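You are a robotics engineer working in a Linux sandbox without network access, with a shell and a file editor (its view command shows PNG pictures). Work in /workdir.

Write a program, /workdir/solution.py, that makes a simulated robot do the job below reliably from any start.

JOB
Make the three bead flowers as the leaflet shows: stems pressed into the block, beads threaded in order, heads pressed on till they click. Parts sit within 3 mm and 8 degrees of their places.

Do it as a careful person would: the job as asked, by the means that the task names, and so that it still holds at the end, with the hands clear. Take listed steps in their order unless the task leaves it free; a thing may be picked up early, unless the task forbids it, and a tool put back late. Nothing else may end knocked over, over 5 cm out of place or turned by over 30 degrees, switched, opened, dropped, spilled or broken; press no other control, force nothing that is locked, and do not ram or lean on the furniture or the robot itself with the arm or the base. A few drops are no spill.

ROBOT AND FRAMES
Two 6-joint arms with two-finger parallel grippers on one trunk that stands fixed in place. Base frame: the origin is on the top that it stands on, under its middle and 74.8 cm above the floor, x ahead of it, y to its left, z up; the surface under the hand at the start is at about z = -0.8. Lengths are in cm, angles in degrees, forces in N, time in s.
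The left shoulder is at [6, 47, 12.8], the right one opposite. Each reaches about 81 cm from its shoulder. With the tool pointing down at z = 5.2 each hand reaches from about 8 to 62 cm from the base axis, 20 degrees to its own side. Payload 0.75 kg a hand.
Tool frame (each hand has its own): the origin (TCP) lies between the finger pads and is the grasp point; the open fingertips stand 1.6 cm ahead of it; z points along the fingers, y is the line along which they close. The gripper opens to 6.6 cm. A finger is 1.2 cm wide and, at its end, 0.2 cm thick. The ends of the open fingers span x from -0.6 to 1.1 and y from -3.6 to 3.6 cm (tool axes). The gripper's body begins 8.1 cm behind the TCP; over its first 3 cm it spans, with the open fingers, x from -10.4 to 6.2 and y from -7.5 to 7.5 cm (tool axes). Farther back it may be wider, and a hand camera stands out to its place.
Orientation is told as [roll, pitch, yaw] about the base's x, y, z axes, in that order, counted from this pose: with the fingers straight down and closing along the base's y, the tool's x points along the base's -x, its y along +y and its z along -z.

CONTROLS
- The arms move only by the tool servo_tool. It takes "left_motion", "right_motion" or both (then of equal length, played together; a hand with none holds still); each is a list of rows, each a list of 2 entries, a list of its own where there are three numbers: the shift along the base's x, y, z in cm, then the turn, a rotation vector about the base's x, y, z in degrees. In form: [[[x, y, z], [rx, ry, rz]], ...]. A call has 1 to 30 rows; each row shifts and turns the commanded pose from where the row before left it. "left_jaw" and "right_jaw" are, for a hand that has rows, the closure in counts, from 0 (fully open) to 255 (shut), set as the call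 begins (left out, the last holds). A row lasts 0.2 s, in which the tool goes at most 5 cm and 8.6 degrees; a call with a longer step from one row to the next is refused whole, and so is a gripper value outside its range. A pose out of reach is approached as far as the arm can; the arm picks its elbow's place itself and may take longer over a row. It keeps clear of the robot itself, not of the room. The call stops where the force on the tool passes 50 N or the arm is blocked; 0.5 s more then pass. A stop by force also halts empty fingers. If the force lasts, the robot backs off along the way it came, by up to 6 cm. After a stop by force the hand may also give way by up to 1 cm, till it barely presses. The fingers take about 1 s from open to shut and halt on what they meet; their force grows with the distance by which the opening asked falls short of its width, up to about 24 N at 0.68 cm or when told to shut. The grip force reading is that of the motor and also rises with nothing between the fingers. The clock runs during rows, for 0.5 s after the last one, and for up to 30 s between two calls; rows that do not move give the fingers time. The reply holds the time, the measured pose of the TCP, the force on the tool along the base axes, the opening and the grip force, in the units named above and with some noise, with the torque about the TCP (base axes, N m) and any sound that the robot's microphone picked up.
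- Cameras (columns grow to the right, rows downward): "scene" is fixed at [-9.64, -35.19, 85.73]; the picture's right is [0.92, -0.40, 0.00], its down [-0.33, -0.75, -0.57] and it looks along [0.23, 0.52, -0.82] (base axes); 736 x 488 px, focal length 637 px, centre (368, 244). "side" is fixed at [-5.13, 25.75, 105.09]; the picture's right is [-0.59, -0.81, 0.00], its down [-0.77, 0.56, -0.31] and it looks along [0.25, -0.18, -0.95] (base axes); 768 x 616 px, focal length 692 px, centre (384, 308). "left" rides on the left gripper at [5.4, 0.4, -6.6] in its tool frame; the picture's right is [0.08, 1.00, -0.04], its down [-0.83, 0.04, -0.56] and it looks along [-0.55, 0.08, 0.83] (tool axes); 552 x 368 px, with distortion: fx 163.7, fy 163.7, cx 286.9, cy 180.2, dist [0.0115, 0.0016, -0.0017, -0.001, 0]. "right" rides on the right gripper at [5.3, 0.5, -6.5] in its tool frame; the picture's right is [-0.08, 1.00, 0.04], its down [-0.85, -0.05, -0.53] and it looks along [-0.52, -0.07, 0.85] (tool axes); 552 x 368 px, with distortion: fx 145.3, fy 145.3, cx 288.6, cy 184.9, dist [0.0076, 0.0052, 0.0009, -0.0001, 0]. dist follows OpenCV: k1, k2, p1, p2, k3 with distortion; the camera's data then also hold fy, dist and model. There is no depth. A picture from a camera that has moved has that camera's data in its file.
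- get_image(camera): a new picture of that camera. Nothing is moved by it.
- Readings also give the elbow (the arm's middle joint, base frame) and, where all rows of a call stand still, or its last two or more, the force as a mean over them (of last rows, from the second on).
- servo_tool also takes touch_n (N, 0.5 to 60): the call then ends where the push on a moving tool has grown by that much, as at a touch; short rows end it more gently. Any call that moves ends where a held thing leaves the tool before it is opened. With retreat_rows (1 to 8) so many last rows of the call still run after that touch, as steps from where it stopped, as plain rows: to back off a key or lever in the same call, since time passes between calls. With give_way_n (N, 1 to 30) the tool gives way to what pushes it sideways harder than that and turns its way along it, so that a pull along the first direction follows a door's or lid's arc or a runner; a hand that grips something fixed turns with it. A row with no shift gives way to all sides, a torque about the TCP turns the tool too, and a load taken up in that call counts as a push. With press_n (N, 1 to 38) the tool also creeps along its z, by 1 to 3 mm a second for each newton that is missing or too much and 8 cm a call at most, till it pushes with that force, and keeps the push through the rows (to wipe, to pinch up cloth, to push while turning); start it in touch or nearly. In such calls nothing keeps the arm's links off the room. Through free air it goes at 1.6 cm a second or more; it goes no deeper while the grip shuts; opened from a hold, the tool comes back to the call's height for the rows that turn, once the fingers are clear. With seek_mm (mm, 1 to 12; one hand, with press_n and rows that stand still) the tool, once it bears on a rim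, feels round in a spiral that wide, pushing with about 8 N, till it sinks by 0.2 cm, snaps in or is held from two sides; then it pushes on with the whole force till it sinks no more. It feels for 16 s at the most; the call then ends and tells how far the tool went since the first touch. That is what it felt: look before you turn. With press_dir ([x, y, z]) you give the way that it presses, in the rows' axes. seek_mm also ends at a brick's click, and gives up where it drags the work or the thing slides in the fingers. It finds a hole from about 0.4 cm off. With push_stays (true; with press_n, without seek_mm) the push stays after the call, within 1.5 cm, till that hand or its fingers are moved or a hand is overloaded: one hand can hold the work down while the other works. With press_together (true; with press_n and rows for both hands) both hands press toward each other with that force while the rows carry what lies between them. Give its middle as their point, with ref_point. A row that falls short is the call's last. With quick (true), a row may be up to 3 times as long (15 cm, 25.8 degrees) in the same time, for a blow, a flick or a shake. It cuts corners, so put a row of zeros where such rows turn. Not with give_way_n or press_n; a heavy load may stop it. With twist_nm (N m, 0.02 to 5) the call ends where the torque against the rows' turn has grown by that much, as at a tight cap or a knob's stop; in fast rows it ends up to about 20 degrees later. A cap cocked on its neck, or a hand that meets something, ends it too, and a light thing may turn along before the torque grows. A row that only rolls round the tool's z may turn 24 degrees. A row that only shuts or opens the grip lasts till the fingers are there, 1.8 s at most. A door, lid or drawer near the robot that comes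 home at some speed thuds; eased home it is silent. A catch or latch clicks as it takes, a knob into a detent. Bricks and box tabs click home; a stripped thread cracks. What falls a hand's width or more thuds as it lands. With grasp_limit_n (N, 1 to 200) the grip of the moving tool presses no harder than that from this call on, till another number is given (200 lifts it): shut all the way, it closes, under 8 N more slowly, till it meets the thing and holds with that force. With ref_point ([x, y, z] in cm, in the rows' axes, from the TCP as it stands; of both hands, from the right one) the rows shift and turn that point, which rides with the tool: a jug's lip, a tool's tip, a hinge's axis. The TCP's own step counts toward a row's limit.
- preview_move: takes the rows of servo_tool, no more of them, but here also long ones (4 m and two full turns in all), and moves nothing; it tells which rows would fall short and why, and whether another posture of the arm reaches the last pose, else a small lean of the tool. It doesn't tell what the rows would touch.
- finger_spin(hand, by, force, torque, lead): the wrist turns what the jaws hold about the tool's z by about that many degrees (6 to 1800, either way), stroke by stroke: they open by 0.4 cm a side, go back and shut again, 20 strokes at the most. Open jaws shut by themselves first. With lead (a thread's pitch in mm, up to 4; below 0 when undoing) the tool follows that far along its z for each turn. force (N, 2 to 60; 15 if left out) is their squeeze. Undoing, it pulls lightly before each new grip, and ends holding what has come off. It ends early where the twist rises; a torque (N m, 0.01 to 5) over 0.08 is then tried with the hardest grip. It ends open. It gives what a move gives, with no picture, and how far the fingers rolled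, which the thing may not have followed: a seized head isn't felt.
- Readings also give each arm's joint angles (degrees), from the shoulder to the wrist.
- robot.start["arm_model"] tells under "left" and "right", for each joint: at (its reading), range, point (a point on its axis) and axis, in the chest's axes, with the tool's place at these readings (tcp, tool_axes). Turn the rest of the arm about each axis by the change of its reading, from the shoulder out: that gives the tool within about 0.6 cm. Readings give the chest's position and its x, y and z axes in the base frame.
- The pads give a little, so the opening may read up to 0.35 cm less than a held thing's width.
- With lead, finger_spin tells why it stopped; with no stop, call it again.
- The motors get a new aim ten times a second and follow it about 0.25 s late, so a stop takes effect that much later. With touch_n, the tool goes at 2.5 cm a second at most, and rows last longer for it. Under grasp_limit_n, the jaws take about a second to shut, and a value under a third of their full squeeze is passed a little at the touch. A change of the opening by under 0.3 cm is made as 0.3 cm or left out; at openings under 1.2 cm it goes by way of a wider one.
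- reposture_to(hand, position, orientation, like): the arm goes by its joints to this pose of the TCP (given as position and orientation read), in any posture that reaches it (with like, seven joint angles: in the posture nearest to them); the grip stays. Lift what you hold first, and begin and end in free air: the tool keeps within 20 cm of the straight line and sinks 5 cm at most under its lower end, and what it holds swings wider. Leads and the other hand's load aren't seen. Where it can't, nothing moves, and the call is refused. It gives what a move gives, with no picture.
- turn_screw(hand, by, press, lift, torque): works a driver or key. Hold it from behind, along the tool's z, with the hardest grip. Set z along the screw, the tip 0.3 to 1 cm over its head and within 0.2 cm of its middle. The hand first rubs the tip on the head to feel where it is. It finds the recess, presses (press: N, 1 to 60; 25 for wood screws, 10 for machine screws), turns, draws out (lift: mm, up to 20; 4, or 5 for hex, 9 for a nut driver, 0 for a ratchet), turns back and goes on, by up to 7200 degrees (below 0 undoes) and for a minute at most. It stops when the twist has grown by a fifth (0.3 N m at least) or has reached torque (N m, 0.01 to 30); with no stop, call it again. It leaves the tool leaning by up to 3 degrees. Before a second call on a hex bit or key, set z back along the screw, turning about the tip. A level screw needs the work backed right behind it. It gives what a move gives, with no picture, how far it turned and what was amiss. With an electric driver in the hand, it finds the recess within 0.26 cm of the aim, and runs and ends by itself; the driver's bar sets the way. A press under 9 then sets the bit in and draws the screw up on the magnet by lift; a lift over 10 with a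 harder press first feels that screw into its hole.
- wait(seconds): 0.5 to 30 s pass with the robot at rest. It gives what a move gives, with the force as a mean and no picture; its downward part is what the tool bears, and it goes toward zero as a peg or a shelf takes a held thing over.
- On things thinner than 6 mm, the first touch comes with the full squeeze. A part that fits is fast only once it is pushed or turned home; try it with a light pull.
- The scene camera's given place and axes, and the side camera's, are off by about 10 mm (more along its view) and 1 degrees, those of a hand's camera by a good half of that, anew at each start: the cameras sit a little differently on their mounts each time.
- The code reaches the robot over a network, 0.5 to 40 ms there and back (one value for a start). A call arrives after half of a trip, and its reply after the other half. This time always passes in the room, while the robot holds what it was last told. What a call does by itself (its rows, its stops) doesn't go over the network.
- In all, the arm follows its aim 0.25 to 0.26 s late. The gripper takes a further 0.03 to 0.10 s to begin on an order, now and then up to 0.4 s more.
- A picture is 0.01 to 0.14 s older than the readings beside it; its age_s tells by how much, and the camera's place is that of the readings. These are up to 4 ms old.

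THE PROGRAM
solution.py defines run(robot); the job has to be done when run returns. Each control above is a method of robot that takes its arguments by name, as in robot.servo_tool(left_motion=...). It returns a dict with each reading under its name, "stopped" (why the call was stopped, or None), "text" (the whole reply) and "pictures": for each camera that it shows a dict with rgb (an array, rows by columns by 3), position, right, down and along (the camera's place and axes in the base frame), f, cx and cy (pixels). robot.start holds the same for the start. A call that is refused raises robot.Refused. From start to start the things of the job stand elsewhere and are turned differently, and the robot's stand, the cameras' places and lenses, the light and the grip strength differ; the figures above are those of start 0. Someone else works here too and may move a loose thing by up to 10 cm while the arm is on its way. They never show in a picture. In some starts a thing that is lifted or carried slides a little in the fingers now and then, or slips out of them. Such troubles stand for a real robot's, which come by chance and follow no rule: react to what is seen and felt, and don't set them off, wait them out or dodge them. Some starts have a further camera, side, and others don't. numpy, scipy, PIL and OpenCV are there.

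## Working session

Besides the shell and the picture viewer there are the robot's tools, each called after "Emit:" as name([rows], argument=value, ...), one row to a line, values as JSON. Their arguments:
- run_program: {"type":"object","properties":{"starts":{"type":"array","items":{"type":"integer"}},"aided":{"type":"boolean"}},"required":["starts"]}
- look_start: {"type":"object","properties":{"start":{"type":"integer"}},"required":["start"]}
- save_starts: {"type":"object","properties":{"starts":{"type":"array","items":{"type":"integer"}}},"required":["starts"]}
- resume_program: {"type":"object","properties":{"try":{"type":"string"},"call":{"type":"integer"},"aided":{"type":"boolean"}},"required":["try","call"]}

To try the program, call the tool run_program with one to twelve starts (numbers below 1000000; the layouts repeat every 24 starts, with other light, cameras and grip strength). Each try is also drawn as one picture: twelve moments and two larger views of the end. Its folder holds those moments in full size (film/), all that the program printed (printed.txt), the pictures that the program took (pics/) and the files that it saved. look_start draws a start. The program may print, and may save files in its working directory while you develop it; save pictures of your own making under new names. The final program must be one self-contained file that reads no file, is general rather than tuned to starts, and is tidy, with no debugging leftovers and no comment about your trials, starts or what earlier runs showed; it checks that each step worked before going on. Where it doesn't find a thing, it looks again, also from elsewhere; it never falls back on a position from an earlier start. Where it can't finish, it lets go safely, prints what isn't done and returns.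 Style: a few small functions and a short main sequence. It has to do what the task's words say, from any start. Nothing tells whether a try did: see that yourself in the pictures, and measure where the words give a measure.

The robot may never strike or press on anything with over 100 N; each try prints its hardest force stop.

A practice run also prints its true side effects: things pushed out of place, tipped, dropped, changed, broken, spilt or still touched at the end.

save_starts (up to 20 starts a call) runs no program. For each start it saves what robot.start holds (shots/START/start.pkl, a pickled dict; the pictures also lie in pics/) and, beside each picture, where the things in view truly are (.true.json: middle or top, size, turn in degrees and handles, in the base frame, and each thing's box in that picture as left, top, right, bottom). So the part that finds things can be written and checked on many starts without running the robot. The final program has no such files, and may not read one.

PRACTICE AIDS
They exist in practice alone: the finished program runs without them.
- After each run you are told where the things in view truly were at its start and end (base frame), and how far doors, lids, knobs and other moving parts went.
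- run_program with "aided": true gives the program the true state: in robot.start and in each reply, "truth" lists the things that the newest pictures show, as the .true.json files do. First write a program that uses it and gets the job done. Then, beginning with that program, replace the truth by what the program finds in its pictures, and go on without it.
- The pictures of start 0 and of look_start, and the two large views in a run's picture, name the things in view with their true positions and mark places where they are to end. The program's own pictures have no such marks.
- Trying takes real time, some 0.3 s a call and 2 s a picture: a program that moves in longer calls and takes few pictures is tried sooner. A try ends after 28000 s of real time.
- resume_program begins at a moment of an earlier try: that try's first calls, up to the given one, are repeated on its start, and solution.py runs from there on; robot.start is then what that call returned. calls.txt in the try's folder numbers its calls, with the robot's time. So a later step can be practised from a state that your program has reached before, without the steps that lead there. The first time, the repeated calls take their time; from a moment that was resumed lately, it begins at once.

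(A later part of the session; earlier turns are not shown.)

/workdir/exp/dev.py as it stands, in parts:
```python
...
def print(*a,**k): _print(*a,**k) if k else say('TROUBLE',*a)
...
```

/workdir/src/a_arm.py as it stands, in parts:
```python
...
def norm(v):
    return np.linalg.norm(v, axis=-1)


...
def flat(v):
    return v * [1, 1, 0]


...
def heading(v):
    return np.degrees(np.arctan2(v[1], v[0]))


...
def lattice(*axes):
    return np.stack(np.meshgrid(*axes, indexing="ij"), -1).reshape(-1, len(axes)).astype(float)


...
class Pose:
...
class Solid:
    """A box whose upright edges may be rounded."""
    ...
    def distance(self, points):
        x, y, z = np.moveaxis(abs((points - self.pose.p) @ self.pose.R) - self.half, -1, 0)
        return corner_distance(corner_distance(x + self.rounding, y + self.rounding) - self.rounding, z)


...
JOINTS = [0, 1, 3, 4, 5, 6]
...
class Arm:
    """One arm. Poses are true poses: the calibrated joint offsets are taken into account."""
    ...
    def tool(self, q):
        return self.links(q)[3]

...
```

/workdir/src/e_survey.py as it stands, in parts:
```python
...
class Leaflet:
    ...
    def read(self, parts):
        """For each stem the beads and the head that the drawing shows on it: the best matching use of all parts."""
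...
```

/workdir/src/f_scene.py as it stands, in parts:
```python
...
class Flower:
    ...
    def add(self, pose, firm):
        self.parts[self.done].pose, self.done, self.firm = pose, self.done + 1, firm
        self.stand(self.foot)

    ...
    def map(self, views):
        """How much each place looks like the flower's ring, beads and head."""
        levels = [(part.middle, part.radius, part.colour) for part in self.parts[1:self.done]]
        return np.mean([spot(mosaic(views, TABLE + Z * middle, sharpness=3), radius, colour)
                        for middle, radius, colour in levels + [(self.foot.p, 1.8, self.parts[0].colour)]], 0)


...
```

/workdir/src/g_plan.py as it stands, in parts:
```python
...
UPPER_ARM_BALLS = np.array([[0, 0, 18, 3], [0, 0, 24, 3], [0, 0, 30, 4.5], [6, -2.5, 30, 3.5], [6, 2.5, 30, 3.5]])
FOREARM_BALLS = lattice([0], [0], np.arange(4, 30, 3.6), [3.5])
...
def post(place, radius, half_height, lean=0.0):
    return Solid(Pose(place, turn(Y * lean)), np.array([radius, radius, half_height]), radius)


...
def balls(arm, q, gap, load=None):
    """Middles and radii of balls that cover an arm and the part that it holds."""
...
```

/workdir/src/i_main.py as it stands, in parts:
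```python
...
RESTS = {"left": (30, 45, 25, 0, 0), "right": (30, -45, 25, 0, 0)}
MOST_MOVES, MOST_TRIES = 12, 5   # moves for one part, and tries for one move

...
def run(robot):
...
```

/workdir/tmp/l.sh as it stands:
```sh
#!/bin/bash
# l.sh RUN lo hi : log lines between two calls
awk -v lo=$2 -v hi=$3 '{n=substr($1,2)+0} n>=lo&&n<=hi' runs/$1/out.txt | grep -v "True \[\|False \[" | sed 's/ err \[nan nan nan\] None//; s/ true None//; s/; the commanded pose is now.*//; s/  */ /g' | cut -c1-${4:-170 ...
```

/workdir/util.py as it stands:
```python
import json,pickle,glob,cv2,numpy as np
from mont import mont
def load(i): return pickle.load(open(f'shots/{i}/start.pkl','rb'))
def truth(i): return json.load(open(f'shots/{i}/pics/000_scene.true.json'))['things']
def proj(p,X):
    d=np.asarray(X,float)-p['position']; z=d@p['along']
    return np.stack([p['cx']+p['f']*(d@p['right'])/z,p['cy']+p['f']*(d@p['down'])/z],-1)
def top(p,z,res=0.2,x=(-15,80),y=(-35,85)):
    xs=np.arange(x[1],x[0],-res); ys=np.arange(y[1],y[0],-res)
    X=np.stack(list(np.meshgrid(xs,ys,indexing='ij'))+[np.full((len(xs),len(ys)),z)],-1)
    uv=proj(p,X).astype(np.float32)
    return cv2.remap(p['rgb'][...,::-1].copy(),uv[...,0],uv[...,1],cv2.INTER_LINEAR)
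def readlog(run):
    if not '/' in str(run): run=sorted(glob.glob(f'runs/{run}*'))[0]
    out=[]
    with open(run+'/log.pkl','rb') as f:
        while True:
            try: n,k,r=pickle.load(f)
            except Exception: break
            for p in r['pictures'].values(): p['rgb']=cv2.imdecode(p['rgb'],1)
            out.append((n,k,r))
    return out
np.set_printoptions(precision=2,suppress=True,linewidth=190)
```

```bash
cd /workdir && export OMP_NUM_THREADS=1 OPENBLAS_NUM_THREADS=1 && grep -c "would meet" runs/0[34]*/out.txt runs/029*/out.txt | grep -v ":0"; ls tmp/*.py | tr '\n' ' '; cat > tmp/sc.py <<'EOF'
"""self-collision refusals vs distance of the hand to its own base (reading space)"""
exec(open('exp/off.py').read())
from multiprocessing import Pool
def one(run):
    L=[]
    with open(run+'/log.pkl','rb') as f:
        while True:
            try: L.append(pickle.load(f))
            except Exception: break
    class Rb: start=L[0][2]
    A={s:Arm(Rb,s) for s in('left','right')};o=[]
    for i,(nm,k,r) in enumerate(L):
        if nm=='servo_tool':
            a=A['left' if 'left_motion' in k else 'right'];q=np.array(r[a.side+'_joint angles'])[JOINTS];t=a.tool(q)
            if norm(flat(t.p-a.shoulder))<24 and t.p[2]<8 or 'would meet' in r['text']:
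                o.append((run[5:8]+run[-4:],i,a.side,q,float(r[a.side+'_finger_gap']),'would meet' in r['text'],t.p,t.R,a.shoulder))
    return o
with Pool(2) as P: o=sum(P.map(one,[r for r in sorted(glob.glob('runs/0[34]*')+glob.glob('runs/02[4-9]*')) if os.path.exists(r+'/log.pkl') and r[5:8] not in('039','040','042')],1),[])
pickle.dump(o,open('tmp/sc.pkl','wb'));print(len(o))
for x in o:
    if x[5]: print(x[:3],x[3],x[4],x[6],x[7][:,2],heading(-x[7][:,0]),heading(x[6]-x[8]))
EOF
python tmp/sc.py
```

```text
runs/031_start118/out.txt:5
runs/035_start142/out.txt:1
runs/035_start147/out.txt:2
runs/036_start136/out.txt:1
runs/036_start153/out.txt:3
runs/041_start171/out.txt:2
tmp/a.py tmp/all.py tmp/ask.py tmp/b.py tmp/b2.py tmp/bl.py tmp/c.py tmp/cov.py tmp/cov2.py tmp/d.py tmp/e1.py tmp/e2.py tmp/e3.py tmp/e4.py tmp/e5.py tmp/ed.py tmp/end.py tmp/f1.py tmp/f2.py tmp/f3.py tmp/fb.py tmp/fb2.py tmp/h.py tmp/h2.py tmp/h3.py tmp/h4.py tmp/hh.py tmp/i.py tmp/lf.py tmp/lf2.py tmp/lint.py tmp/ls1.py tmp/m.py tmp/mkreplay.py tmp/mkresume.py tmp/o.py tmp/own.py tmp/p0.py tmp/p1.py tmp/p2.py tmp/pk.py tmp/pk2.py tmp/plan.py tmp/plan2.py tmp/plan3.py tmp/pr.py tmp/q.py tmp/r.py tmp/resume_x.py tmp/s.py tmp/s2.py tmp/sc.py tmp/sc2.py tmp/solution_031.py tmp/st1.py tmp/st2.py tmp/st3.py tmp/sum.py tmp/sum2.py tmp/t.py tmp/tu2.py tmp/tu3.py tmp/tu4.py tmp/tu5.py tmp/tu6.py tmp/tul.py tmp/v.py tmp/w.py tmp/w1.py tmp/w2.py tmp/w3.py tmp/x.py 2037
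('026rt75', 348, 'left') [ -38.2  -21.   155.8  -13.    40.5 -101.8] 4.96 [18.31 60.4   2.12] [-0.02  0.17 -0.98] -72.98806971864968 47.42776227002655
('026rt75', 349, 'left') [ -38.2  -21.   155.8  -13.    40.5 -101.8] 4.96 [18.31 60.4   2.12] [-0.02  0.17 -0.98] -72.98806971864968 47.42776227002655
('031t118', 708, 'left') [  32.4  -22.1  141.1    8.1   82.3 -161.6] 4.16 [15.73 37.52  9.85] [-0.38  0.07 -0.92] 168.57496506215244 -44.240312783919244
('031t118', 754, 'left') [  31.3  -19.6  140.8    8.1   79.7 -155.9] 4.04 [16.67 37.28  9.02] [-0.37  0.06 -0.93] 176.16064723877545 -42.35166873377425
('031t118', 800, 'left') [  31.9  -19.5  141.1    8.    79.5 -157.5] 4.04 [16.48 37.26  8.87] [-0.37  0.07 -0.92] 173.87882905563828 -42.90559585689227
('031t118', 848, 'left') [  31.   -19.7  140.9    8.    79.9 -157.3] 4.04 [16.63 37.42  9.03] [-0.37  0.07 -0.92] 174.9359660285609 -42.017329082787015
('031t118', 896, 'left') [  29.2  -11.3  137.4    9.7   85.  -161.7] 4.04 [16.62 37.23  8.83] [-0.53  0.1  -0.84] 173.29411397292318 -42.62645366661165
('035t142', 423, 'left') [ 99.3 -16.2 149.8  -5.5  58.5 -28.6] 3.66 [ 5.21 31.99  3.09] [ 0.11  0.19 -0.97] -131.53413516509664 -93.06280371096753
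('035t147', 327, 'left') [-37.7 -16.5 152.3 -12.7  44.8 -71.7] 4.98 [18.45 60.54  2.01] [-0.09  0.12 -0.99] -42.95785044092378 47.3817755035267
('035t147', 390, 'left') [-36.9 -17.1 152.5 -13.4  45.  -71.2] 4.98 [18.47 60.47  2.15] [-0.09  0.14 -0.99] -43.67476618638688 47.170368512348496
('036t136', 183, 'left') [  -2.5   -2.6  140.3    8.6   81.3 -172.1] 2.33 [18.48 44.58  5.47] [-0.61 -0.17 -0.77] -165.6325341957903 -10.92928028352936
('036t153', 267, 'left') [ -3.1 -23.1 158.5  10.   37.8 -52.2] 2.36 [23.39 45.81  1.65] [ 0.13 -0.1  -0.99] -41.61256888512032 -3.919485440654069
('036t153', 334, 'left') [-12.6 -32.8 161.3  21.   41.6 -67.7] 2.3 [22.89 45.9   3.56] [ 0.25 -0.19 -0.95] -40.67828743347241 -3.7386975824074486
('036t153', 401, 'left') [-13.1 -32.9 161.4  21.7  41.7 -69.2] 2.36 [22.89 45.88  3.59] [ 0.25 -0.19 -0.95] -41.21431787383166 -3.805080582153804
('041t171', 280, 'left') [-37.8 -18.3 153.7 -12.9  43.  -85. ] 4.88 [18.43 60.5   2.04] [-0.06  0.14 -0.99] -56.40139506723605 47.33985172462455
('041t171', 344, 'left') [-37.3 -18.9 154.  -13.6  42.8 -84.3] 4.88 [18.45 60.5   2.14] [-0.06  0.16 -0.99] -56.64803422304146 47.30489046313655
```

```bash
cd /workdir && export OMP_NUM_THREADS=1 OPENBLAS_NUM_THREADS=1 && cat > tmp/sc2.py <<'EOF'
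exec(open('exp/off.py').read())
o=pickle.load(open('tmp/sc.pkl','rb'))
class Rb: start=load(0)
A={s:Arm(Rb,s) for s in('left','right')}
rows=[]
for tag,i,side,q,gap,bad,p,R,sh in o:
    m,r=balls(A[side],q,gap);k=len(UPPER_ARM_BALLS);m,r=m[k:]-flat(sh),r[k:]
    d=post(0*Z,8.5,8.5).distance(m)-r;j=d.argmin()
    rows.append((round(d[j],2),bad,tag,i,int(j-len(FOREARM_BALLS)),m[j].round(1),round(norm(flat(m[j]))-r[j],1),round(m[j,2]-r[j],1),q[2]))
for r in rows:
    if r[1]: print(*r)
seen=set();print()
for r in sorted(rows,key=lambda r:r[0]):
    if not r[1] and (r[2],r[3]//30) not in seen and len(seen)<22: seen.add((r[2],r[3]//30));print(*r)
EOF
python tmp/sc2.py;  sh tmp/l.sh 041_start171 390 415 | grep -v "block 0\|bead \[\|head \[" | cut -c1-220 | head
```

```text
0.88 True 026rt75 348 0 [ 7.6  8.5 10.1] 9.0 7.7 155.8
0.88 True 026rt75 349 0 [ 7.6  8.5 10.1] 9.0 7.7 155.8
3.32 True 031t118 708 27 [ 9.7 -7.3  8.6] 11.8 8.3 141.1
4.04 True 031t118 754 27 [10.4 -7.5  7.9] 12.5 7.6 140.8
3.96 True 031t118 800 27 [10.3 -7.6  7.7] 12.5 7.4 141.1
3.96 True 031t118 848 27 [10.4 -7.4  7.9] 12.5 7.6 140.9
3.94 True 031t118 896 27 [10.3 -7.6  7.8] 12.4 7.5 137.4
2.86 True 035t142 423 35 [ -2.5 -12.6   6.7] 11.4 5.2 149.8
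2.06 True 035t147 327 5 [ 8.8  8.9 10.5] 10.1 8.1 152.3
2.01 True 035t147 390 5 [ 8.8  8.8 10.6] 10.0 8.2 152.5
2.67 True 036t136 183 27 [11.4 -1.4  4.5] 11.2 4.2 140.3
1.88 True 036t153 267 5 [11.9 -4.1  9.9] 10.1 7.5 158.5
1.41 True 036t153 334 5 [10.5 -3.3 11.4] 8.6 9.0 161.3
1.36 True 036t153 401 5 [10.4 -3.3 11.4] 8.5 9.0 161.4
1.41 True 041t171 280 0 [ 9.3  7.6 10.1] 9.6 7.7 153.7
1.34 True 041t171 344 0 [ 9.2  7.5 10.1] 9.5 7.7 154.0

0.62 False 030rt94 479 13 [ 7.2 -6.3 10.6] 7.8 8.9 152.4
0.8 False 026rt75 350 0 [ 7.4  8.5 10.1] 8.9 7.7 156.1
0.81 False 035t147 454 0 [6.2 9.8 9.2] 9.2 6.8 158.4
0.96 False 034t134 671 13 [10.   3.3 10.2] 8.8 8.5 149.9
0.97 False 038t158 579 13 [10.   2.7 10.4] 8.7 8.7 149.5
1.09 False 038t157 613 13 [10.5 -3.5  9.7] 9.3 8.0 149.5
1.1 False 034t133 518 13 [10.5 -3.5  9.6] 9.4 7.9 149.5
1.23 False 036t153 470 15 [10.5  4.4 12.5] 7.7 8.8 154.8
1.35 False 041t171 345 0 [ 9.2  7.5 10.1] 9.5 7.7 154.0
1.37 False 036t153 402 5 [10.4 -3.3 11.4] 8.5 9.0 161.4
1.37 False 041t171 281 0 [ 9.3  7.5 10.1] 9.5 7.7 153.8
1.38 False 036t153 335 5 [10.5 -3.3 11.3] 8.6 8.9 161.3
1.56 False 037t136 851 13 [10.7 -4.7  8.9] 10.0 7.2 158.6
1.62 False 031t102 854 13 [  4.9 -10.   10.6] 9.4 8.9 148.8
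1.64 False 035t147 449 0 [ 6.3  9.9 11. ] 9.3 8.6 156.4
1.78 False 037t136 474 13 [ 9.6 -2.  11.7] 8.1 10.0 156.4
1.91 False 034t126 694 13 [  5.6 -10.   10.5] 9.8 8.8 149.5
1.91 False 036t153 266 5 [11.9 -4.1 10. ] 10.1 7.6 158.4
1.91 False 037t136 414 9 [12.4 -3.3  8.6] 10.4 6.2 160.8
1.99 False 035t147 391 5 [ 8.8  8.7 10.5] 10.0 8.1 152.5
2.03 False 041t174 767 13 [  5.6 -10.1  10.6] 9.9 8.9 149.2
2.06 False 035t147 389 5 [ 8.8  8.7 10.6] 10.0 8.2 152.4
[396 438s] SCENE scale 1.07 table -0.90 missing [] lying ['red head'] [2, 1, 1]
[396 438s] MOVE orange bead left mount 15.40 [18.45 60.4 0.94] -30 -> [43.01 19.03 9.14] -30
[404 451s] see 3 moved [-0.08 -0.01 0.23] lean 0.02 cert 0.73
[410 457s] grip miss [ 0.05 -0.03 -0.11] gap 2.88 3.21 push 2.40
```

```bash
cd /workdir && export OMP_NUM_THREADS=1 OPENBLAS_NUM_THREADS=1 && sed -i 's/d=post(0\*Z,8.5,8.5)/d=Solid(Pose(-6*X),np.array([16.2,10.2,7.3]))/' tmp/sc2.py && sed -i 's/len(seen)<22/len(seen)<16/' tmp/sc2.py && python tmp/sc2.py
```

```text
-1.57 True 026rt75 348 31 [ 9.1 10.3  7.2] 12.1 5.5 155.8
-1.57 True 026rt75 349 31 [ 9.1 10.3  7.2] 12.1 5.5 155.8
0.82 True 031t118 708 32 [10.2 -7.4  8.4] 12.3 8.1 141.1
0.32 True 031t118 754 27 [10.4 -7.5  7.9] 12.5 7.6 140.8
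0.14 True 031t118 800 27 [10.3 -7.6  7.7] 12.5 7.4 141.1
0.32 True 031t118 848 27 [10.4 -7.4  7.9] 12.5 7.6 140.9
0.21 True 031t118 896 27 [10.3 -7.6  7.8] 12.4 7.5 137.4
0.91 True 035t142 423 35 [ -2.5 -12.6   6.7] 11.4 5.2 149.8
-0.87 True 035t147 327 30 [10.8  9.9  5. ] 13.2 3.5 152.3
-0.89 True 035t147 390 30 [10.8  9.8  5.1] 13.1 3.6 152.5
0.88 True 036t136 183 27 [11.4 -1.4  4.5] 11.2 4.2 140.3
0.43 True 036t153 267 13 [12.2  3.8  8. ] 11.1 6.3 158.5
-0.06 True 036t153 334 13 [11.   4.3  8.8] 10.1 7.1 161.3
-0.08 True 036t153 401 13 [11.   4.4  8.7] 10.1 7.0 161.4
-1.62 True 041t171 280 31 [10.3  9.7  7.2] 12.5 5.5 153.7
-1.65 True 041t171 344 31 [10.3  9.7  7.3] 12.4 5.6 154.0

-2.47 False 037t136 412 13 [ 9.4 -9.4  6.4] 11.6 4.7 160.3
-1.81 False 041t171 281 31 [9.9 9.4 7.2] 11.9 5.5 153.8
-1.76 False 041t171 345 31 [9.9 9.4 7.2] 11.9 5.5 154.0
-1.57 False 026rt75 347 31 [ 9.1 10.3  7.2] 12.1 5.5 155.8
-1.44 False 037t136 485 13 [10.5 -9.3  7.2] 12.3 5.5 156.0
-1.22 False 035t147 391 30 [10.5  9.5  5. ] 12.6 3.5 152.5
-1.17 False 035t147 328 30 [10.5  9.5  5. ] 12.7 3.5 152.3
-1.15 False 031rt97 843 36 [10.7 -9.9  7.6] 12.8 5.9 150.5
-1.12 False 035t145 838 36 [10.7 -9.8  7.6] 12.8 5.9 150.5
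-1.03 False 030rt94 479 35 [  8.  -10.7   5.5] 11.8 4.0 152.4
-0.97 False 041t169 806 36 [10.7 -9.8  7.9] 12.8 6.2 150.3
-0.94 False 031rt97 839 35 [ 10.8 -10.2   7. ] 13.3 5.5 148.9
-0.93 False 037t136 855 13 [10.8 -4.8  7.7] 10.2 6.0 159.8
-0.87 False 030rt94 480 32 [ 8.5 -9.6  6.7] 12.5 6.4 146.4
-0.84 False 035t147 389 30 [10.9  9.8  5.1] 13.2 3.6 152.4
-0.73 False 038t166 93 22 [ 9.8 -8.1  1.2] 12.4 0.9 146.5
```

```bash
cd /workdir && export OMP_NUM_THREADS=1 OPENBLAS_NUM_THREADS=1 && cat > tmp/sc3.py <<'EOF'
exec(open('exp/off.py').read())
o=pickle.load(open('tmp/sc.pkl','rb'))
class Rb: start=load(0)
A={s:Arm(Rb,s) for s in('left','right')}
badat={(t,i) for t,i,_,_,_,b,*_ in o if b}
o=[x for x in o if x[5] or not any((x[0],x[1]+k) in badat for k in(-1,1,-2))]
bad=np.array([x[5] for x in o]);res=[]
for g in (None,0,6.6):
    B=[balls(A[x[2]],x[3],x[4] if g is None else g) for x in o];k=len(UPPER_ARM_BALLS)+len(FOREARM_BALLS)
    M=np.array([b[0][k:]-flat(x[8]) for b,x in zip(B,o)]);r=B[0][1][k:].copy()
    for cam in (3.7,2.5,0):
      r[15]=cam
      for hx,hy,h,ro in lattice([15,16,17,18],[9,10,11],[6,7,8],[0,2,4,6,8]):
        d=(Solid(Pose(-6*X),np.array([hx,hy,h]),ro).distance(M)-r).min(1)
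        res.append((round(d[bad].max()-d[~bad].min(),2),g,cam,hx,hy,h,ro,d[bad].round(1).tolist(),np.sort(d[~bad])[:6].round(1).tolist(),int((d[~bad]<d[bad].max()).sum())))
for x in sorted(res,key=lambda x:x[0])[:6]: print(*x)
EOF
python tmp/sc3.py
```

```text
1.61 6.6 3.7 15.0 9.0 7.0 4.0 [0.4, 0.4, 1.7, 1.6, 1.5, 1.6, 1.5, 1.1, 1.1, 1.0, 1.5, 1.6, 0.9, 0.8, 0.6, 0.5] [0.0, 0.1, 0.3, 0.3, 0.4, 0.4] 84
1.61 6.6 2.5 15.0 9.0 7.0 4.0 [0.4, 0.4, 1.7, 1.6, 1.5, 1.6, 1.5, 1.1, 1.1, 1.0, 1.5, 1.6, 0.9, 0.8, 0.6, 0.5] [0.0, 0.1, 0.3, 0.3, 0.4, 0.4] 84
1.61 6.6 0 15.0 9.0 7.0 4.0 [0.4, 0.4, 1.7, 1.6, 1.5, 1.6, 1.5, 1.1, 1.1, 1.0, 1.5, 1.6, 0.9, 0.8, 0.6, 0.5] [0.0, 0.1, 0.3, 0.3, 0.4, 0.4] 84
1.69 6.6 3.7 16.0 10.0 8.0 4.0 [-1.0, -1.0, 0.3, 0.2, 0.1, 0.2, 0.1, 0.1, -0.4, -0.4, 0.5, 0.3, -0.5, -0.5, -0.9, -0.9] [-1.2, -1.1, -1.0, -1.0, -1.0, -0.9] 134
1.69 6.6 3.7 16.0 11.0 8.0 6.0 [-1.0, -1.0, 0.3, 0.3, 0.3, 0.3, 0.3, -0.9, -0.4, -0.5, 0.5, 0.3, -0.5, -0.5, -0.7, -0.7] [-1.2, -1.1, -1.1, -1.0, -1.0, -1.0] 167
1.69 6.6 2.5 16.0 10.0 8.0 4.0 [-1.0, -1.0, 0.3, 0.2, 0.1, 0.2, 0.1, 0.1, -0.4, -0.4, 0.5, 0.3, -0.5, -0.5, -0.9, -0.9] [-1.2, -1.1, -1.0, -1.0, -1.0, -0.9] 134
```

```bash
cd /workdir && export OMP_NUM_THREADS=1 OPENBLAS_NUM_THREADS=1 && cat > tmp/sc3.py <<'EOF'
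exec(open('exp/off.py').read())
from scipy.optimize import differential_evolution as de
o=pickle.load(open('tmp/sc.pkl','rb'))
badat={(t,i) for t,i,_,_,_,b,*_ in o if b}
o=[x for x in o if x[5] or not any((x[0],x[1]+k) in badat for k in(-1,1,-2))]
bad=np.array([x[5] for x in o])
P=np.array([x[6]-flat(x[8]) for x in o]);R=np.array([x[7] for x in o])
def dist(v):
    hx,hy,h,ro,r0,z1,r1,z2,r2,y2=v;S=Solid(Pose(-6*X),np.array([hx,hy,h]),ro)
    pts=np.array([[0,0,0],[0,0,z1],[0,y2,z2],[0,-y2,z2],[0,0,z2]]);return S.distance(P[:,None]+np.einsum('nij,kj->nki',R,pts))-[r0,r1,r2,r2,r2]
def f(v):
    d=dist(v).min(1);return np.sum(d[bad]**2)+np.sum(np.minimum(d[~bad],0)**2)
r=de(f,[(12,19),(7,13),(1,12),(0,7),(0,6),(-8,0),(0,8),(-14,-3),(0,9),(0,8)],seed=0,maxiter=150,tol=1e-4);d=dist(r.x)
print(r.fun,r.x);print(d[bad].min(1),d[bad].argmin(1));print(np.sort(d[~bad].min(1))[:20])
EOF
python tmp/sc3.py
```

```text
5.221304411981384 [17.95 11.54  9.6   7.    0.26 -3.92  0.64 -7.47  0.    7.06]
[-0.37 -0.37 -0.01  0.48  0.35  0.35  0.47  1.08 -0.41 -0.32  0.28 -0.14  0.94  0.94 -0.39 -0.37] [3 3 0 0 0 0 0 3 3 3 0 3 3 3 3 3]
[-0.38 -0.27 -0.25 -0.24 -0.24 -0.23 -0.22 -0.22 -0.22 -0.18 -0.16  0.01  0.09  0.09  0.11  0.11  0.13  0.13  0.13  0.14]
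```

```bash
cd /workdir && sed -i 's/MOST_MOVES, MOST_TRIES = 12, 5 /MOST_MOVES, MOST_TRIES = 12, 7 /' src/i_main.py && grep -n "MOST_TRIES =" src/i_main.py && ./mk.sh && cp -r src tmp/src_043
```

```text
13:MOST_MOVES, MOST_TRIES = 12, 7   # moves for one part, and tries for one move
```

Emit:
run_program(starts=[180,181,182,183,184,185,186,187,188,189,190,191])

```text
start 180: the program ran to its end; ended at 1003 s after 985 calls; force stops 0; side effects: none; picture: runs/043_start180/film.png
truly, at the start (base frame, cm): flower block middle [29.4, 23.2, 0.8], turned -97.0 degrees; round bead middle [32.6, 3.7, 0.2], turned 27.0 degrees; disc bead middle [38.0, 1.7, -0.3], turned 87.0 degrees; round bead middle [15.8, 0.5, 0.2], turned 30.0 degrees; cube bead middle [15.4, 10.4, 0.2], turned 0.0 degrees; round bead middle [24.9, 39.1, 0.2], turned 148.0 degrees; barrel bead middle [42.8, 21.9, 0.5], turned 86.0 degrees; disc bead middle [37.2, 37.3, -0.3], turned -170.0 degrees; round bead middle [45.1, 4.5, 0.2], turned 119.0 degrees; barrel bead middle [40.1, 19.2, 0.5], turned 46.0 degrees; round bead middle [31.4, 40.8, 0.2], turned 109.0 degrees; cube bead middle [28.3, 56.0, 0.2], turned -60.0 degrees; round bead middle [15.9, 24.5, 0.2], turned -17.0 degrees; short stem middle [41.7, 53.8, 4.5], turned 163.0 degrees; forget-me-not head middle [49.4, -7.1, 0.6], turned -40.0 degrees; long stem middle [53.4, 58.2, 7.0], turned -69.0 degrees
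truly, at the end (base frame, cm): flower block middle [29.3, 22.9, 0.8], turned -98.0 degrees; round bead middle [28.2, 15.5, 10.7], turned 25.0 degrees; disc bead middle [30.3, 30.3, 5.3], turned 86.0 degrees; round bead middle [28.2, 15.5, 6.4], turned 67.0 degrees; cube bead middle [28.3, 15.5, 8.5], turned 76.0 degrees; round bead middle [30.4, 30.2, 3.6], turned 169.0 degrees; barrel bead middle [29.3, 22.9, 8.2], turned 63.0 degrees; disc bead middle [29.3, 22.9, 10.2], turned 109.0 degrees; round bead middle [29.2, 22.9, 12.0], turned 115.0 degrees; barrel bead middle [28.2, 15.6, 3.9], turned -23.0 degrees; round bead middle [30.3, 30.3, 7.1], turned 114.0 degrees; cube bead middle [29.3, 23.0, 3.6], turned -140.0 degrees; round bead middle [29.4, 22.9, 5.7], turned 2.0 degrees; short stem middle [30.3, 30.3, 5.0], turned 115.0 degrees; forget-me-not head middle [30.3, 30.3, 10.1], turned -9.0 degrees; long stem middle [29.3, 22.9, 7.4], turned -125.0 degrees

start 181: the program ran to its end; ended at 942 s after 968 calls; force stops 0; side effects: none; picture: runs/043_start181/film.png
truly, at the start (base frame, cm): flower block middle [21.4, 24.1, 0.6], turned 174.0 degrees; round bead middle [19.2, 42.9, 0.1], turned -39.0 degrees; disc bead middle [42.5, 15.6, -0.4], turned -68.0 degrees; round bead middle [36.9, 34.9, 0.1], turned 109.0 degrees; cube bead middle [14.8, -0.7, 0.0], turned 121.0 degrees; round bead middle [21.2, 9.1, 0.1], turned 67.0 degrees; barrel bead middle [28.5, 9.5, 0.3], turned -89.0 degrees; disc bead middle [19.2, 35.5, -0.4], turned 165.0 degrees; round bead middle [20.7, 5.2, 0.1], turned 19.0 degrees; barrel bead middle [22.9, 52.6, 0.3], turned 165.0 degrees; round bead middle [24.2, 40.6, 0.1], turned 57.0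 degrees; cube bead middle [23.0, -6.0, 0.0], turned 49.0 degrees; round bead middle [35.5, 5.6, 0.1], turned -65.0 degrees; short stem middle [40.0, 49.2, 4.1], turned -99.0 degrees; forget-me-not head middle [27.7, 32.2, 0.5], turned -92.0 degrees; long stem middle [45.4, 50.9, 6.4], turned -72.0 degrees
truly, at the end (base frame, cm): flower block middle [22.0, 23.6, 0.6], turned 174.0 degrees; round bead middle [28.8, 22.8, 3.2], turned -111.0 degrees; disc bead middle [28.9, 22.8, 4.8], turned 31.0 degrees; round bead middle [28.9, 22.8, 6.4], turned 110.0 degrees; cube bead middle [22.0, 23.6, 3.2], turned 121.0 degrees; round bead middle [15.1, 24.4, 9.8], turned 92.0 degrees; barrel bead middle [22.0, 23.5, 7.5], turned -92.0 degrees; disc bead middle [22.0, 23.5, 9.4], turned 95.0 degrees; round bead middle [22.0, 23.6, 11.0], turned 46.0 degrees; barrel bead middle [15.2, 24.4, 3.5], turned 102.0 degrees; round bead middle [15.2, 24.4, 5.8], turned 52.0 degrees; cube bead middle [15.2, 24.4, 7.8], turned -48.0 degrees; round bead middle [22.1, 23.6, 5.2], turned -68.0 degrees; short stem middle [28.9, 22.8, 4.5], turned -142.0 degrees; forget-me-not head middle [28.9, 22.8, 9.2], turned -9.0 degrees; long stem middle [22.0, 23.6, 6.8], turned -135.0 degrees

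start 182: the program ran to its end; ended at 1045 s after 1044 calls; force stops 0; side effects: none; picture: runs/043_start182/film.png
truly, at the start (base frame, cm): flower block middle [32.9, 12.5, 1.1], turned -93.0 degrees; round bead middle [53.3, 56.2, 0.6], turned 54.0 degrees; disc bead middle [21.2, 13.5, 0.1], turned -142.0 degrees; round bead middle [9.9, -7.2, 0.6], turned -121.0 degrees; cube bead middle [42.3, 4.3, 0.5], turned 42.0 degrees; round bead middle [18.6, 50.2, 0.6], turned 73.0 degrees; barrel bead middle [21.1, 25.3, 0.8], turned 53.0 degrees; disc bead middle [40.3, 16.8, 0.1], turned 24.0 degrees; round bead middle [13.1, -13.0, 0.6], turned 66.0 degrees; barrel bead middle [52.6, -17.4, 0.8], turned 37.0 degrees; round bead middle [50.4, 40.8, 0.6], turned -47.0 degrees; cube bead middle [23.2, 1.5, 0.5], turned -28.0 degrees; round bead middle [43.1, -13.9, 0.6], turned -140.0 degrees; short stem middle [29.4, 40.8, 4.6], turned -111.0 degrees; forget-me-not head middle [41.5, 9.8, 1.0], turned 7.0 degrees; long stem middle [40.9, 40.3, 6.8], turned -92.0 degrees
truly, at the end (base frame, cm): flower block middle [32.6, 12.7, 1.1], turned -93.0 degrees; round bead middle [32.6, 12.7, 5.7], turned 106.0 degrees; disc bead middle [32.6, 12.7, 9.8], turned -139.0 degrees; round bead middle [32.2, 5.9, 6.3], turned -92.0 degrees; cube bead middle [32.6, 12.7, 3.7], turned 28.0 degrees; barrel bead middle [32.6, 12.7, 8.0], turned 54.0 degrees; disc bead middle [33.0, 19.6, 5.3], turned -51.0 degrees; round bead middle [32.6, 12.7, 11.4], turned 89.0 degrees; barrel bead middle [32.2, 5.8, 4.0], turned 78.0 degrees; round bead middle [33.0, 19.6, 6.9], turned -79.0 degrees; cube bead middle [32.2, 5.8, 8.3], turned 32.0 degrees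; round bead middle [32.3, 5.8, 10.3], turned -159.0 degrees; forget-me-not head middle [33.0, 19.6, 9.7], turned -17.0 degrees; long stem middle [32.6, 12.7, 7.2], turned -133.0 degrees; tulip head middle [32.6, 12.7, 15.0], turned -6.0 degrees; medium stem middle [32.3, 5.8, 6.7], turned -134.0 degrees

start 183: the program ran to its end; ended at 891 s after 900 calls; force stops 0; side effects: none; picture: runs/043_start183/film.png
truly, at the start (base frame, cm): flower block middle [27.4, 7.5, 0.8], turned -114.0 degrees; round bead middle [34.6, -5.7, 0.3], turned -65.0 degrees; disc bead middle [25.2, 27.4, -0.2], turned -106.0 degrees; round bead middle [19.8, -14.2, 0.3], turned 25.0 degrees; cube bead middle [35.2, 23.9, 0.2], turned 4.0 degrees; round bead middle [41.6, -0.7, 0.3], turned 29.0 degrees; barrel bead middle [14.9, 29.0, 0.5], turned 90.0 degrees; disc bead middle [41.4, 13.3, -0.2], turned 76.0 degrees; round bead middle [43.8, 20.2, 0.3], turned -93.0 degrees; barrel bead middle [29.9, 40.9, 0.5], turned -24.0 degrees; round bead middle [17.2, 18.5, 0.3], turned -104.0 degrees; cube bead middle [36.0, 55.4, 0.2], turned 29.0 degrees; round bead middle [36.3, 4.3, 0.3], turned -37.0 degrees; short stem middle [44.4, 46.8, 4.4], turned 31.0 degrees; forget-me-not head middle [35.4, 31.5, 0.7], turned -50.0 degrees; long stem middle [55.1, 40.5, 6.8], turned -120.0 degrees
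truly, at the end (base frame, cm): flower block middle [27.3, 7.4, 0.8], turned -114.0 degrees; round bead middle [30.3, 13.9, 3.5], turned -61.0 degrees; disc bead middle [27.3, 7.4, 9.9], turned -131.0 degrees; round bead middle [30.3, 14.0, 6.8], turned -35.0 degrees; cube bead middle [24.3, 0.9, 8.2], turned 15.0 degrees; round bead middle [27.4, 7.5, 5.5], turned 32.0 degrees; barrel bead middle [27.3, 7.5, 7.9], turned 91.0 degrees; disc bead middle [30.2, 13.9, 5.2], turned 31.0 degrees; round bead middle [27.4, 7.5, 11.5], turned -115.0 degrees; barrel bead middle [24.4, 0.9, 3.8], turned -100.0 degrees; round bead middle [24.4, 1.0, 6.2], turned -79.0 degrees; cube bead middle [27.3, 7.4, 3.5], turned 74.0 degrees; round bead middle [24.4, 1.0, 10.3], turned -54.0 degrees; short stem middle [30.3, 13.9, 4.8], turned -9.0 degrees; forget-me-not head middle [30.3, 13.9, 9.7], turned -107.0 degrees; long stem middle [27.3, 7.4, 7.2], turned -162.0 degrees

start 184: the program ran to its end; ended at 776 s after 673 calls; force stops 0; side effects: fl medium bead0 on the floor; picture: runs/043_start184/film.png
truly, at the start (base frame, cm): flower block middle [32.7, 27.2, 0.8], turned -93.0 degrees; round bead middle [29.2, 4.9, 0.2], turned 74.0 degrees; disc bead middle [41.8, 23.1, -0.2], turned -103.0 degrees; round bead middle [12.4, 23.9, 0.2], turned 12.0 degrees; cube bead middle [20.2, -0.1, 0.2], turned 63.0 degrees; round bead middle [39.7, 8.8, 0.2], turned -139.0 degrees; barrel bead middle [23.3, 11.5, 0.5], turned 86.0 degrees; disc bead middle [36.9, 47.2, -0.2], turned 46.0 degrees; round bead middle [44.4, 18.7, 0.2], turned 71.0 degrees; barrel bead middle [23.9, 17.6, 0.5], turned 109.0 degrees; round bead middle [42.2, 37.1, 0.2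], turned -90.0 degrees; cube bead middle [30.6, -3.6, 0.2], turned 99.0 degrees; round bead middle [22.3, 22.3, 0.2], turned 151.0 degrees; short stem middle [22.1, 59.8, 4.6], turned 115.0 degrees; forget-me-not head middle [24.2, 51.1, 0.7], turned 11.0 degrees; long stem middle [34.4, 56.8, 7.1], turned -103.0 degrees
truly, at the end (base frame, cm): flower block middle [26.9, 30.0, 0.8], turned -142.0 degrees; round bead middle [32.7, 34.6, 3.7], turned 16.0 degrees; disc bead middle [32.7, 34.6, 5.5], turned -176.0 degrees; round bead middle [8.9, 22.7, 0.2], turned 167.0 degrees; cube bead middle [20.2, -0.1, 0.2], turned 63.0 degrees; round bead middle [39.7, 8.8, 0.2], turned -139.0 degrees; barrel bead middle [23.3, 11.5, 0.5], turned 86.0 degrees; disc bead middle [36.9, 47.2, -0.2], turned 46.0 degrees; round bead middle [44.4, 18.7, 0.2], turned 71.0 degrees; barrel bead middle [-42.8, -32.4, -73.9], turned -44.0 degrees; round bead middle [32.8, 34.6, 7.2], turned -127.0 degrees; cube bead middle [30.6, -3.6, 0.2], turned 99.0 degrees; round bead middle [4.6, 35.4, 0.3], turned 53.0 degrees; short stem middle [32.8, 34.6, 5.1], turned 30.0 degrees; forget-me-not head middle [24.2, 51.1, 0.7], turned 11.0 degrees; long stem middle [26.9, 30.0, 7.6], turned 157.0 degrees

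start 185: the program ran to its end; ended at 963 s after 983 calls; force stops 0; side effects: none; picture: runs/043_start185/film.png
truly, at the start (base frame, cm): flower block middle [34.3, 22.7, 1.1], turned 89.0 degrees; round bead middle [23.6, 30.9, 0.6], turned 108.0 degrees; disc bead middle [31.3, -6.3, 0.1], turned 61.0 degrees; round bead middle [26.7, 20.7, 0.6], turned -96.0 degrees; cube bead middle [43.2, 2.3, 0.5], turned -94.0 degrees; round bead middle [38.9, 2.0, 0.6], turned 124.0 degrees; barrel bead middle [27.6, 3.7, 0.8], turned 132.0 degrees; disc bead middle [41.6, 45.7, 0.1], turned -83.0 degrees; round bead middle [15.2, -4.1, 0.6], turned 177.0 degrees; barrel bead middle [19.9, 33.2, 0.8], turned -157.0 degrees; round bead middle [26.0, 43.7, 0.6], turned 56.0 degrees; cube bead middle [19.5, 17.3, 0.5], turned 2.0 degrees; round bead middle [27.3, 49.4, 0.6], turned 138.0 degrees; short stem middle [38.5, 55.8, 4.8], turned -123.0 degrees; forget-me-not head middle [31.3, 64.4, 1.0], turned 85.0 degrees; long stem middle [44.9, 56.1, 7.2], turned -86.0 degrees
truly, at the end (base frame, cm): flower block middle [34.3, 22.7, 1.1], turned 89.0 degrees; round bead middle [34.4, 30.0, 10.8], turned 39.0 degrees; disc bead middle [34.3, 22.7, 10.4], turned 69.0 degrees; round bead middle [34.4, 29.9, 6.6], turned -103.0 degrees; cube bead middle [34.3, 22.7, 3.8], turned -56.0 degrees; round bead middle [34.2, 15.4, 3.9], turned 99.0 degrees; barrel bead middle [34.3, 22.7, 8.4], turned 170.0 degrees; disc bead middle [34.2, 15.5, 5.6], turned -144.0 degrees; round bead middle [34.2, 22.7, 12.1], turned -152.0 degrees; barrel bead middle [34.3, 30.0, 4.2], turned 168.0 degrees; round bead middle [34.2, 15.4, 7.3], turned -29.0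 degrees; cube bead middle [34.3, 30.0, 8.7], turned 40.0 degrees; round bead middle [34.3, 22.7, 6.0], turned 25.0 degrees; forget-me-not head middle [34.2, 15.4, 10.2], turned 77.0 degrees; long stem middle [34.3, 22.7, 7.6], turned -148.0 degrees; tulip head middle [34.3, 22.7, 15.9], turned -86.0 degrees

start 186: the program ran to its end; ended at 843 s after 876 calls; force stops 0; side effects: none; picture: runs/043_start186/film.png
truly, at the start (base frame, cm): flower block middle [27.7, 14.8, 1.2], turned -92.0 degrees; round bead middle [34.9, 9.4, 0.6], turned -101.0 degrees; disc bead middle [29.4, -5.7, 0.1], turned 49.0 degrees; round bead middle [27.4, 39.3, 0.6], turned -88.0 degrees; cube bead middle [24.7, 33.3, 0.6], turned 142.0 degrees; round bead middle [41.5, 9.5, 0.6], turned 42.0 degrees; barrel bead middle [37.9, 17.7, 0.9], turned 95.0 degrees; disc bead middle [11.9, -11.2, 0.1], turned 156.0 degrees; round bead middle [11.7, 21.3, 0.6], turned -98.0 degrees; barrel bead middle [35.4, -1.4, 0.9], turned -42.0 degrees; round bead middle [20.4, 29.4, 0.6], turned -62.0 degrees; cube bead middle [34.4, 34.5, 0.6], turned 120.0 degrees; round bead middle [40.2, 5.1, 0.6], turned 52.0 degrees; short stem middle [37.1, 49.4, 5.0], turned 4.0 degrees; forget-me-not head middle [12.6, 2.7, 1.1], turned 50.0 degrees; long stem middle [49.5, 45.1, 7.5], turned -109.0 degrees
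truly, at the end (base frame, cm): flower block middle [27.6, 14.8, 1.2], turned -92.0 degrees; round bead middle [27.8, 22.4, 4.1], turned 168.0 degrees; disc bead middle [27.8, 22.3, 5.8], turned 72.0 degrees; round bead middle [27.9, 22.3, 7.6], turned -130.0 degrees; cube bead middle [27.3, 7.3, 9.1], turned 114.0 degrees; round bead middle [27.5, 14.8, 6.2], turned 56.0 degrees; barrel bead middle [27.6, 14.9, 8.7], turned 97.0 degrees; disc bead middle [27.5, 14.8, 10.8], turned -162.0 degrees; round bead middle [27.6, 14.8, 12.6], turned -73.0 degrees; barrel bead middle [27.3, 7.3, 4.3], turned -34.0 degrees; round bead middle [27.3, 7.2, 6.9], turned -106.0 degrees; cube bead middle [27.5, 14.8, 4.0], turned 126.0 degrees; round bead middle [27.3, 7.3, 11.3], turned 76.0 degrees; short stem middle [27.9, 22.4, 5.5], turned -4.0 degrees; forget-me-not head middle [27.9, 22.4, 10.6], turned 37.0 degrees; long stem middle [27.6, 14.8, 8.0], turned -165.0 degrees

start 187: the program ran to its end; ended at 1040 s after 1095 calls; force stops 0; side effects: none; picture: runs/043_start187/film.png
truly, at the start (base frame, cm): flower block middle [21.0, 21.2, 0.8], turned 177.0 degrees; round bead middle [23.3, -2.2, 0.2], turned 131.0 degrees; disc bead middle [46.0, 12.3, -0.3], turned 83.0 degrees; round bead middle [19.8, 4.3, 0.2], turned 152.0 degrees; cube bead middle [59.8, 31.9, 0.1], turned 81.0 degrees; round bead middle [42.6, 24.0, 0.2], turned -96.0 degrees; barrel bead middle [54.7, 44.9, 0.5], turned -117.0 degrees; disc bead middle [31.1, 43.4, -0.3], turned 61.0 degrees; round bead middle [36.0, -19.0, 0.2], turned 33.0 degrees; barrel bead middle [37.6, 11.4, 0.5], turned 79.0 degrees; round bead middle [67.3, 26.0, 0.2], turned 21.0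 degrees; cube bead middle [30.6, -2.0, 0.1], turned 66.0 degrees; round bead middle [40.6, 0.6, 0.2], turned 97.0 degrees; short stem middle [39.7, 34.7, 4.6], turned -180.0 degrees; forget-me-not head middle [45.7, 3.6, 0.6], turned 144.0 degrees; long stem middle [52.4, 31.1, 7.1], turned -105.0 degrees
truly, at the end (base frame, cm): flower block middle [21.1, 21.2, 0.8], turned 177.0 degrees; round bead middle [13.5, 21.6, 10.9], turned -173.0 degrees; disc bead middle [21.1, 21.2, 10.4], turned 86.0 degrees; round bead middle [28.6, 20.8, 7.2], turned 126.0 degrees; cube bead middle [13.5, 21.6, 8.7], turned -69.0 degrees; round bead middle [28.6, 20.8, 3.6], turned -116.0 degrees; barrel bead middle [21.1, 21.2, 8.3], turned -138.0 degrees; disc bead middle [28.6, 20.8, 5.4], turned 38.0 degrees; round bead middle [21.1, 21.2, 12.2], turned 98.0 degrees; barrel bead middle [13.5, 21.5, 3.9], turned -3.0 degrees; round bead middle [13.4, 21.6, 6.4], turned 172.0 degrees; cube bead middle [21.1, 21.2, 3.6], turned 25.0 degrees; round bead middle [21.0, 21.2, 5.8], turned 44.0 degrees; short stem middle [28.6, 20.8, 5.0], turned 141.0 degrees; forget-me-not head middle [28.6, 20.8, 10.2], turned 175.0 degrees; long stem middle [21.1, 21.2, 7.5], turned -148.0 degrees

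start 188: the program ran to its end; ended at 953 s after 952 calls; force stops 0; side effects: none; picture: runs/043_start188/film.png
truly, at the start (base frame, cm): flower block middle [37.1, 8.3, 1.1], turned -89.0 degrees; round bead middle [30.1, 48.0, 0.5], turned 63.0 degrees; disc bead middle [44.2, 26.4, 0.0], turned 15.0 degrees; round bead middle [10.3, 33.3, 0.5], turned -152.0 degrees; cube bead middle [15.9, 7.1, 0.4], turned -42.0 degrees; round bead middle [34.3, 25.0, 0.5], turned 177.0 degrees; barrel bead middle [8.5, -2.1, 0.8], turned 155.0 degrees; disc bead middle [31.9, 40.8, 0.0], turned -179.0 degrees; round bead middle [46.8, 8.3, 0.5], turned -66.0 degrees; barrel bead middle [38.7, 26.8, 0.8], turned -3.0 degrees; round bead middle [44.7, -12.0, 0.5], turned 59.0 degrees; cube bead middle [27.9, 11.4, 0.4], turned -150.0 degrees; round bead middle [21.0, 3.0, 0.5], turned -72.0 degrees; short stem middle [45.1, 34.8, 4.7], turned 42.0 degrees; forget-me-not head middle [50.9, 16.7, 0.9], turned 178.0 degrees; long stem middle [51.4, 34.3, 7.0], turned -94.0 degrees
truly, at the end (base frame, cm): flower block middle [37.3, 7.9, 1.1], turned -89.0 degrees; round bead middle [37.4, 7.9, 5.8], turned 15.0 degrees; disc bead middle [37.3, 15.1, 5.4], turned -80.0 degrees; round bead middle [37.5, 0.7, 6.4], turned 47.0 degrees; cube bead middle [37.5, 0.8, 8.5], turned -57.0 degrees; round bead middle [37.2, 15.0, 3.8], turned 74.0 degrees; barrel bead middle [37.4, 7.9, 8.2], turned -85.0 degrees; disc bead middle [37.4, 8.0, 10.2], turned 146.0 degrees; round bead middle [37.3, 7.9, 11.8], turned -84.0 degrees; barrel bead middle [37.5, 0.7, 4.0], turned -77.0 degrees; round bead middle [37.3, 15.1, 7.1], turned 140.0 degrees;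 cube bead middle [37.3, 7.8, 3.7], turned -130.0 degrees; round bead middle [37.4, 0.8, 10.6], turned -46.0 degrees; short stem middle [37.2, 15.1, 5.1], turned 26.0 degrees; forget-me-not head middle [37.2, 15.1, 10.0], turned 146.0 degrees; long stem middle [37.3, 7.9, 7.5], turned -111.0 degrees

start 189: the program ran to its end; ended at 919 s after 941 calls; force stops 0; side effects: none; picture: runs/043_start189/film.png
truly, at the start (base frame, cm): flower block middle [37.5, 19.9, 1.0], turned -88.0 degrees; round bead middle [31.0, 33.3, 0.4], turned -102.0 degrees; disc bead middle [46.0, 5.1, 0.0], turned 102.0 degrees; round bead middle [15.8, 21.7, 0.4], turned 76.0 degrees; cube bead middle [15.5, 3.4, 0.4], turned 108.0 degrees; round bead middle [27.9, 10.7, 0.4], turned 115.0 degrees; barrel bead middle [28.2, 25.8, 0.7], turned -166.0 degrees; disc bead middle [17.3, 26.7, 0.0], turned 46.0 degrees; round bead middle [20.8, 38.7, 0.4], turned -118.0 degrees; barrel bead middle [25.2, 14.5, 0.7], turned -62.0 degrees; round bead middle [12.3, 25.1, 0.4], turned -166.0 degrees; cube bead middle [37.9, -2.2, 0.4], turned -56.0 degrees; round bead middle [45.7, 28.1, 0.4], turned -112.0 degrees; short stem middle [43.9, 46.9, 4.6], turned 31.0 degrees; forget-me-not head middle [33.4, 46.6, 0.8], turned 67.0 degrees; long stem middle [55.9, 43.9, 6.9], turned -104.0 degrees
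truly, at the end (base frame, cm): flower block middle [37.5, 20.0, 1.0], turned -89.0 degrees; round bead middle [37.4, 27.1, 3.7], turned -132.0 degrees; disc bead middle [37.3, 27.1, 5.4], turned 116.0 degrees; round bead middle [37.3, 27.1, 7.0], turned 121.0 degrees; cube bead middle [37.7, 12.8, 8.4], turned 125.0 degrees; round bead middle [37.5, 20.0, 5.7], turned -156.0 degrees; barrel bead middle [37.4, 20.0, 8.1], turned -121.0 degrees; disc bead middle [37.4, 20.0, 10.1], turned 75.0 degrees; round bead middle [37.5, 20.0, 11.7], turned -172.0 degrees; barrel bead middle [37.6, 12.8, 3.9], turned -46.0 degrees; round bead middle [37.6, 12.8, 6.3], turned -95.0 degrees; cube bead middle [37.5, 20.0, 3.6], turned -77.0 degrees; round bead middle [37.6, 12.8, 10.5], turned -131.0 degrees; short stem middle [37.3, 27.1, 5.0], turned -8.0 degrees; forget-me-not head middle [37.3, 27.1, 9.9], turned 4.0 degrees; long stem middle [37.5, 20.0, 7.4], turned -144.0 degrees

start 190: the program ran to its end; ended at 894 s after 920 calls; force stops 0; side effects: none; picture: runs/043_start190/film.png
truly, at the start (base frame, cm): flower block middle [28.3, 26.2, 1.6], turned -85.0 degrees; round bead middle [10.7, 32.8, 1.0], turned -6.0 degrees; disc bead middle [6.7, 24.1, 0.6], turned -140.0 degrees; round bead middle [31.7, -0.1, 1.0], turned 7.0 degrees; cube bead middle [17.4, 1.0, 1.0], turned -65.0 degrees; round bead middle [12.3, 18.2, 1.0], turned 89.0 degrees; barrel bead middle [18.1, 8.2, 1.3], turned 154.0 degrees; disc bead middle [29.5, 42.9, 0.6], turned -101.0 degrees; round bead middle [29.2, 11.7, 1.0], turned -53.0 degrees; barrel bead middle [4.6, 30.8, 1.3], turned -178.0 degrees; round bead middle [37.0, 28.3, 1.0], turned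 -74.0 degrees; cube bead middle [15.7, 29.4, 1.0], turned -140.0 degrees; round bead middle [15.8, 37.3, 1.0], turned 30.0 degrees; short stem middle [22.7, 62.0, 5.0], turned 100.0 degrees; forget-me-not head middle [25.8, 49.0, 1.4], turned -114.0 degrees; long stem middle [34.3, 61.1, 7.3], turned -94.0 degrees
truly, at the end (base frame, cm): flower block middle [28.7, 26.1, 1.6], turned -86.0 degrees; round bead middle [29.2, 19.2, 10.7], turned 57.0 degrees; disc bead middle [28.7, 26.1, 10.3], turned -100.0 degrees; round bead middle [29.1, 19.2, 6.7], turned 27.0 degrees; cube bead middle [29.2, 19.3, 8.7], turned -55.0 degrees; round bead middle [28.2, 33.0, 4.2], turned 120.0 degrees; barrel bead middle [28.6, 26.1, 8.4], turned -173.0 degrees; disc bead middle [28.2, 33.0, 5.8], turned -100.0 degrees; round bead middle [28.6, 26.1, 11.9], turned -43.0 degrees; barrel bead middle [29.2, 19.3, 4.4], turned -97.0 degrees; round bead middle [28.2, 33.1, 7.4], turned -70.0 degrees; cube bead middle [28.7, 26.1, 4.1], turned -126.0 degrees; round bead middle [28.6, 26.1, 6.1], turned 18.0 degrees; forget-me-not head middle [28.2, 33.0, 10.2], turned 179.0 degrees; long stem middle [28.7, 26.1, 7.7], turned -173.0 degrees; tulip head middle [28.7, 26.1, 15.5], turned 21.0 degrees

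start 191: the program ran to its end; ended at 958 s after 966 calls; force stops 0; side effects: none; picture: runs/043_start191/film.png
truly, at the start (base frame, cm): flower block middle [38.4, 15.2, 1.4], turned -99.0 degrees; round bead middle [28.8, 13.5, 0.8], turned -58.0 degrees; disc bead middle [35.7, 31.7, 0.4], turned 141.0 degrees; round bead middle [19.0, 6.9, 0.8], turned -92.0 degrees; cube bead middle [14.9, 9.5, 0.8], turned -4.0 degrees; round bead middle [29.0, 7.8, 0.8], turned -141.0 degrees; barrel bead middle [56.6, 44.3, 1.1], turned -4.0 degrees; disc bead middle [59.6, 32.3, 0.4], turned 155.0 degrees; round bead middle [25.6, 45.4, 0.8], turned -11.0 degrees; barrel bead middle [30.4, 21.0, 1.1], turned -87.0 degrees; round bead middle [23.5, 36.2, 0.8], turned 114.0 degrees; cube bead middle [28.7, -7.1, 0.8], turned 146.0 degrees; round bead middle [46.6, -15.0, 0.8], turned -51.0 degrees; short stem middle [45.6, 49.6, 4.9], turned 153.0 degrees; forget-me-not head middle [42.5, -6.1, 1.2], turned 127.0 degrees; long stem middle [50.7, 46.9, 7.1], turned -117.0 degrees
truly, at the end (base frame, cm): flower block middle [38.6, 15.0, 1.4], turned -100.0 degrees; round bead middle [39.8, 21.9, 4.0], turned -23.0 degrees; disc bead middle [39.8, 21.9, 5.6], turned 96.0 degrees; round bead middle [37.4, 8.2, 6.6], turned -80.0 degrees; cube bead middle [37.4, 8.2, 8.6], turned 33.0 degrees; round bead middle [37.4, 8.2, 10.6], turned -147.0 degrees; barrel bead middle [38.6, 15.0, 8.3], turned -26.0 degrees; disc bead middle [38.6, 15.0, 10.2], turned 94.0 degrees; round bead middle [38.6, 15.0, 11.8], turned -8.0 degrees; barrel bead middle [37.4, 8.2, 4.2], turned -131.0 degrees; round bead middle [39.8, 21.9, 7.2], turned 110.0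 degrees; cube bead middle [38.7, 15.1, 4.0], turned 138.0 degrees; round bead middle [38.6, 15.0, 6.0], turned -31.0 degrees; short stem middle [39.9, 21.9, 5.3], turned 118.0 degrees; forget-me-not head middle [39.9, 21.9, 10.0], turned 154.0 degrees; tulip head middle [38.6, 15.0, 15.4], turned -114.0 degrees
```

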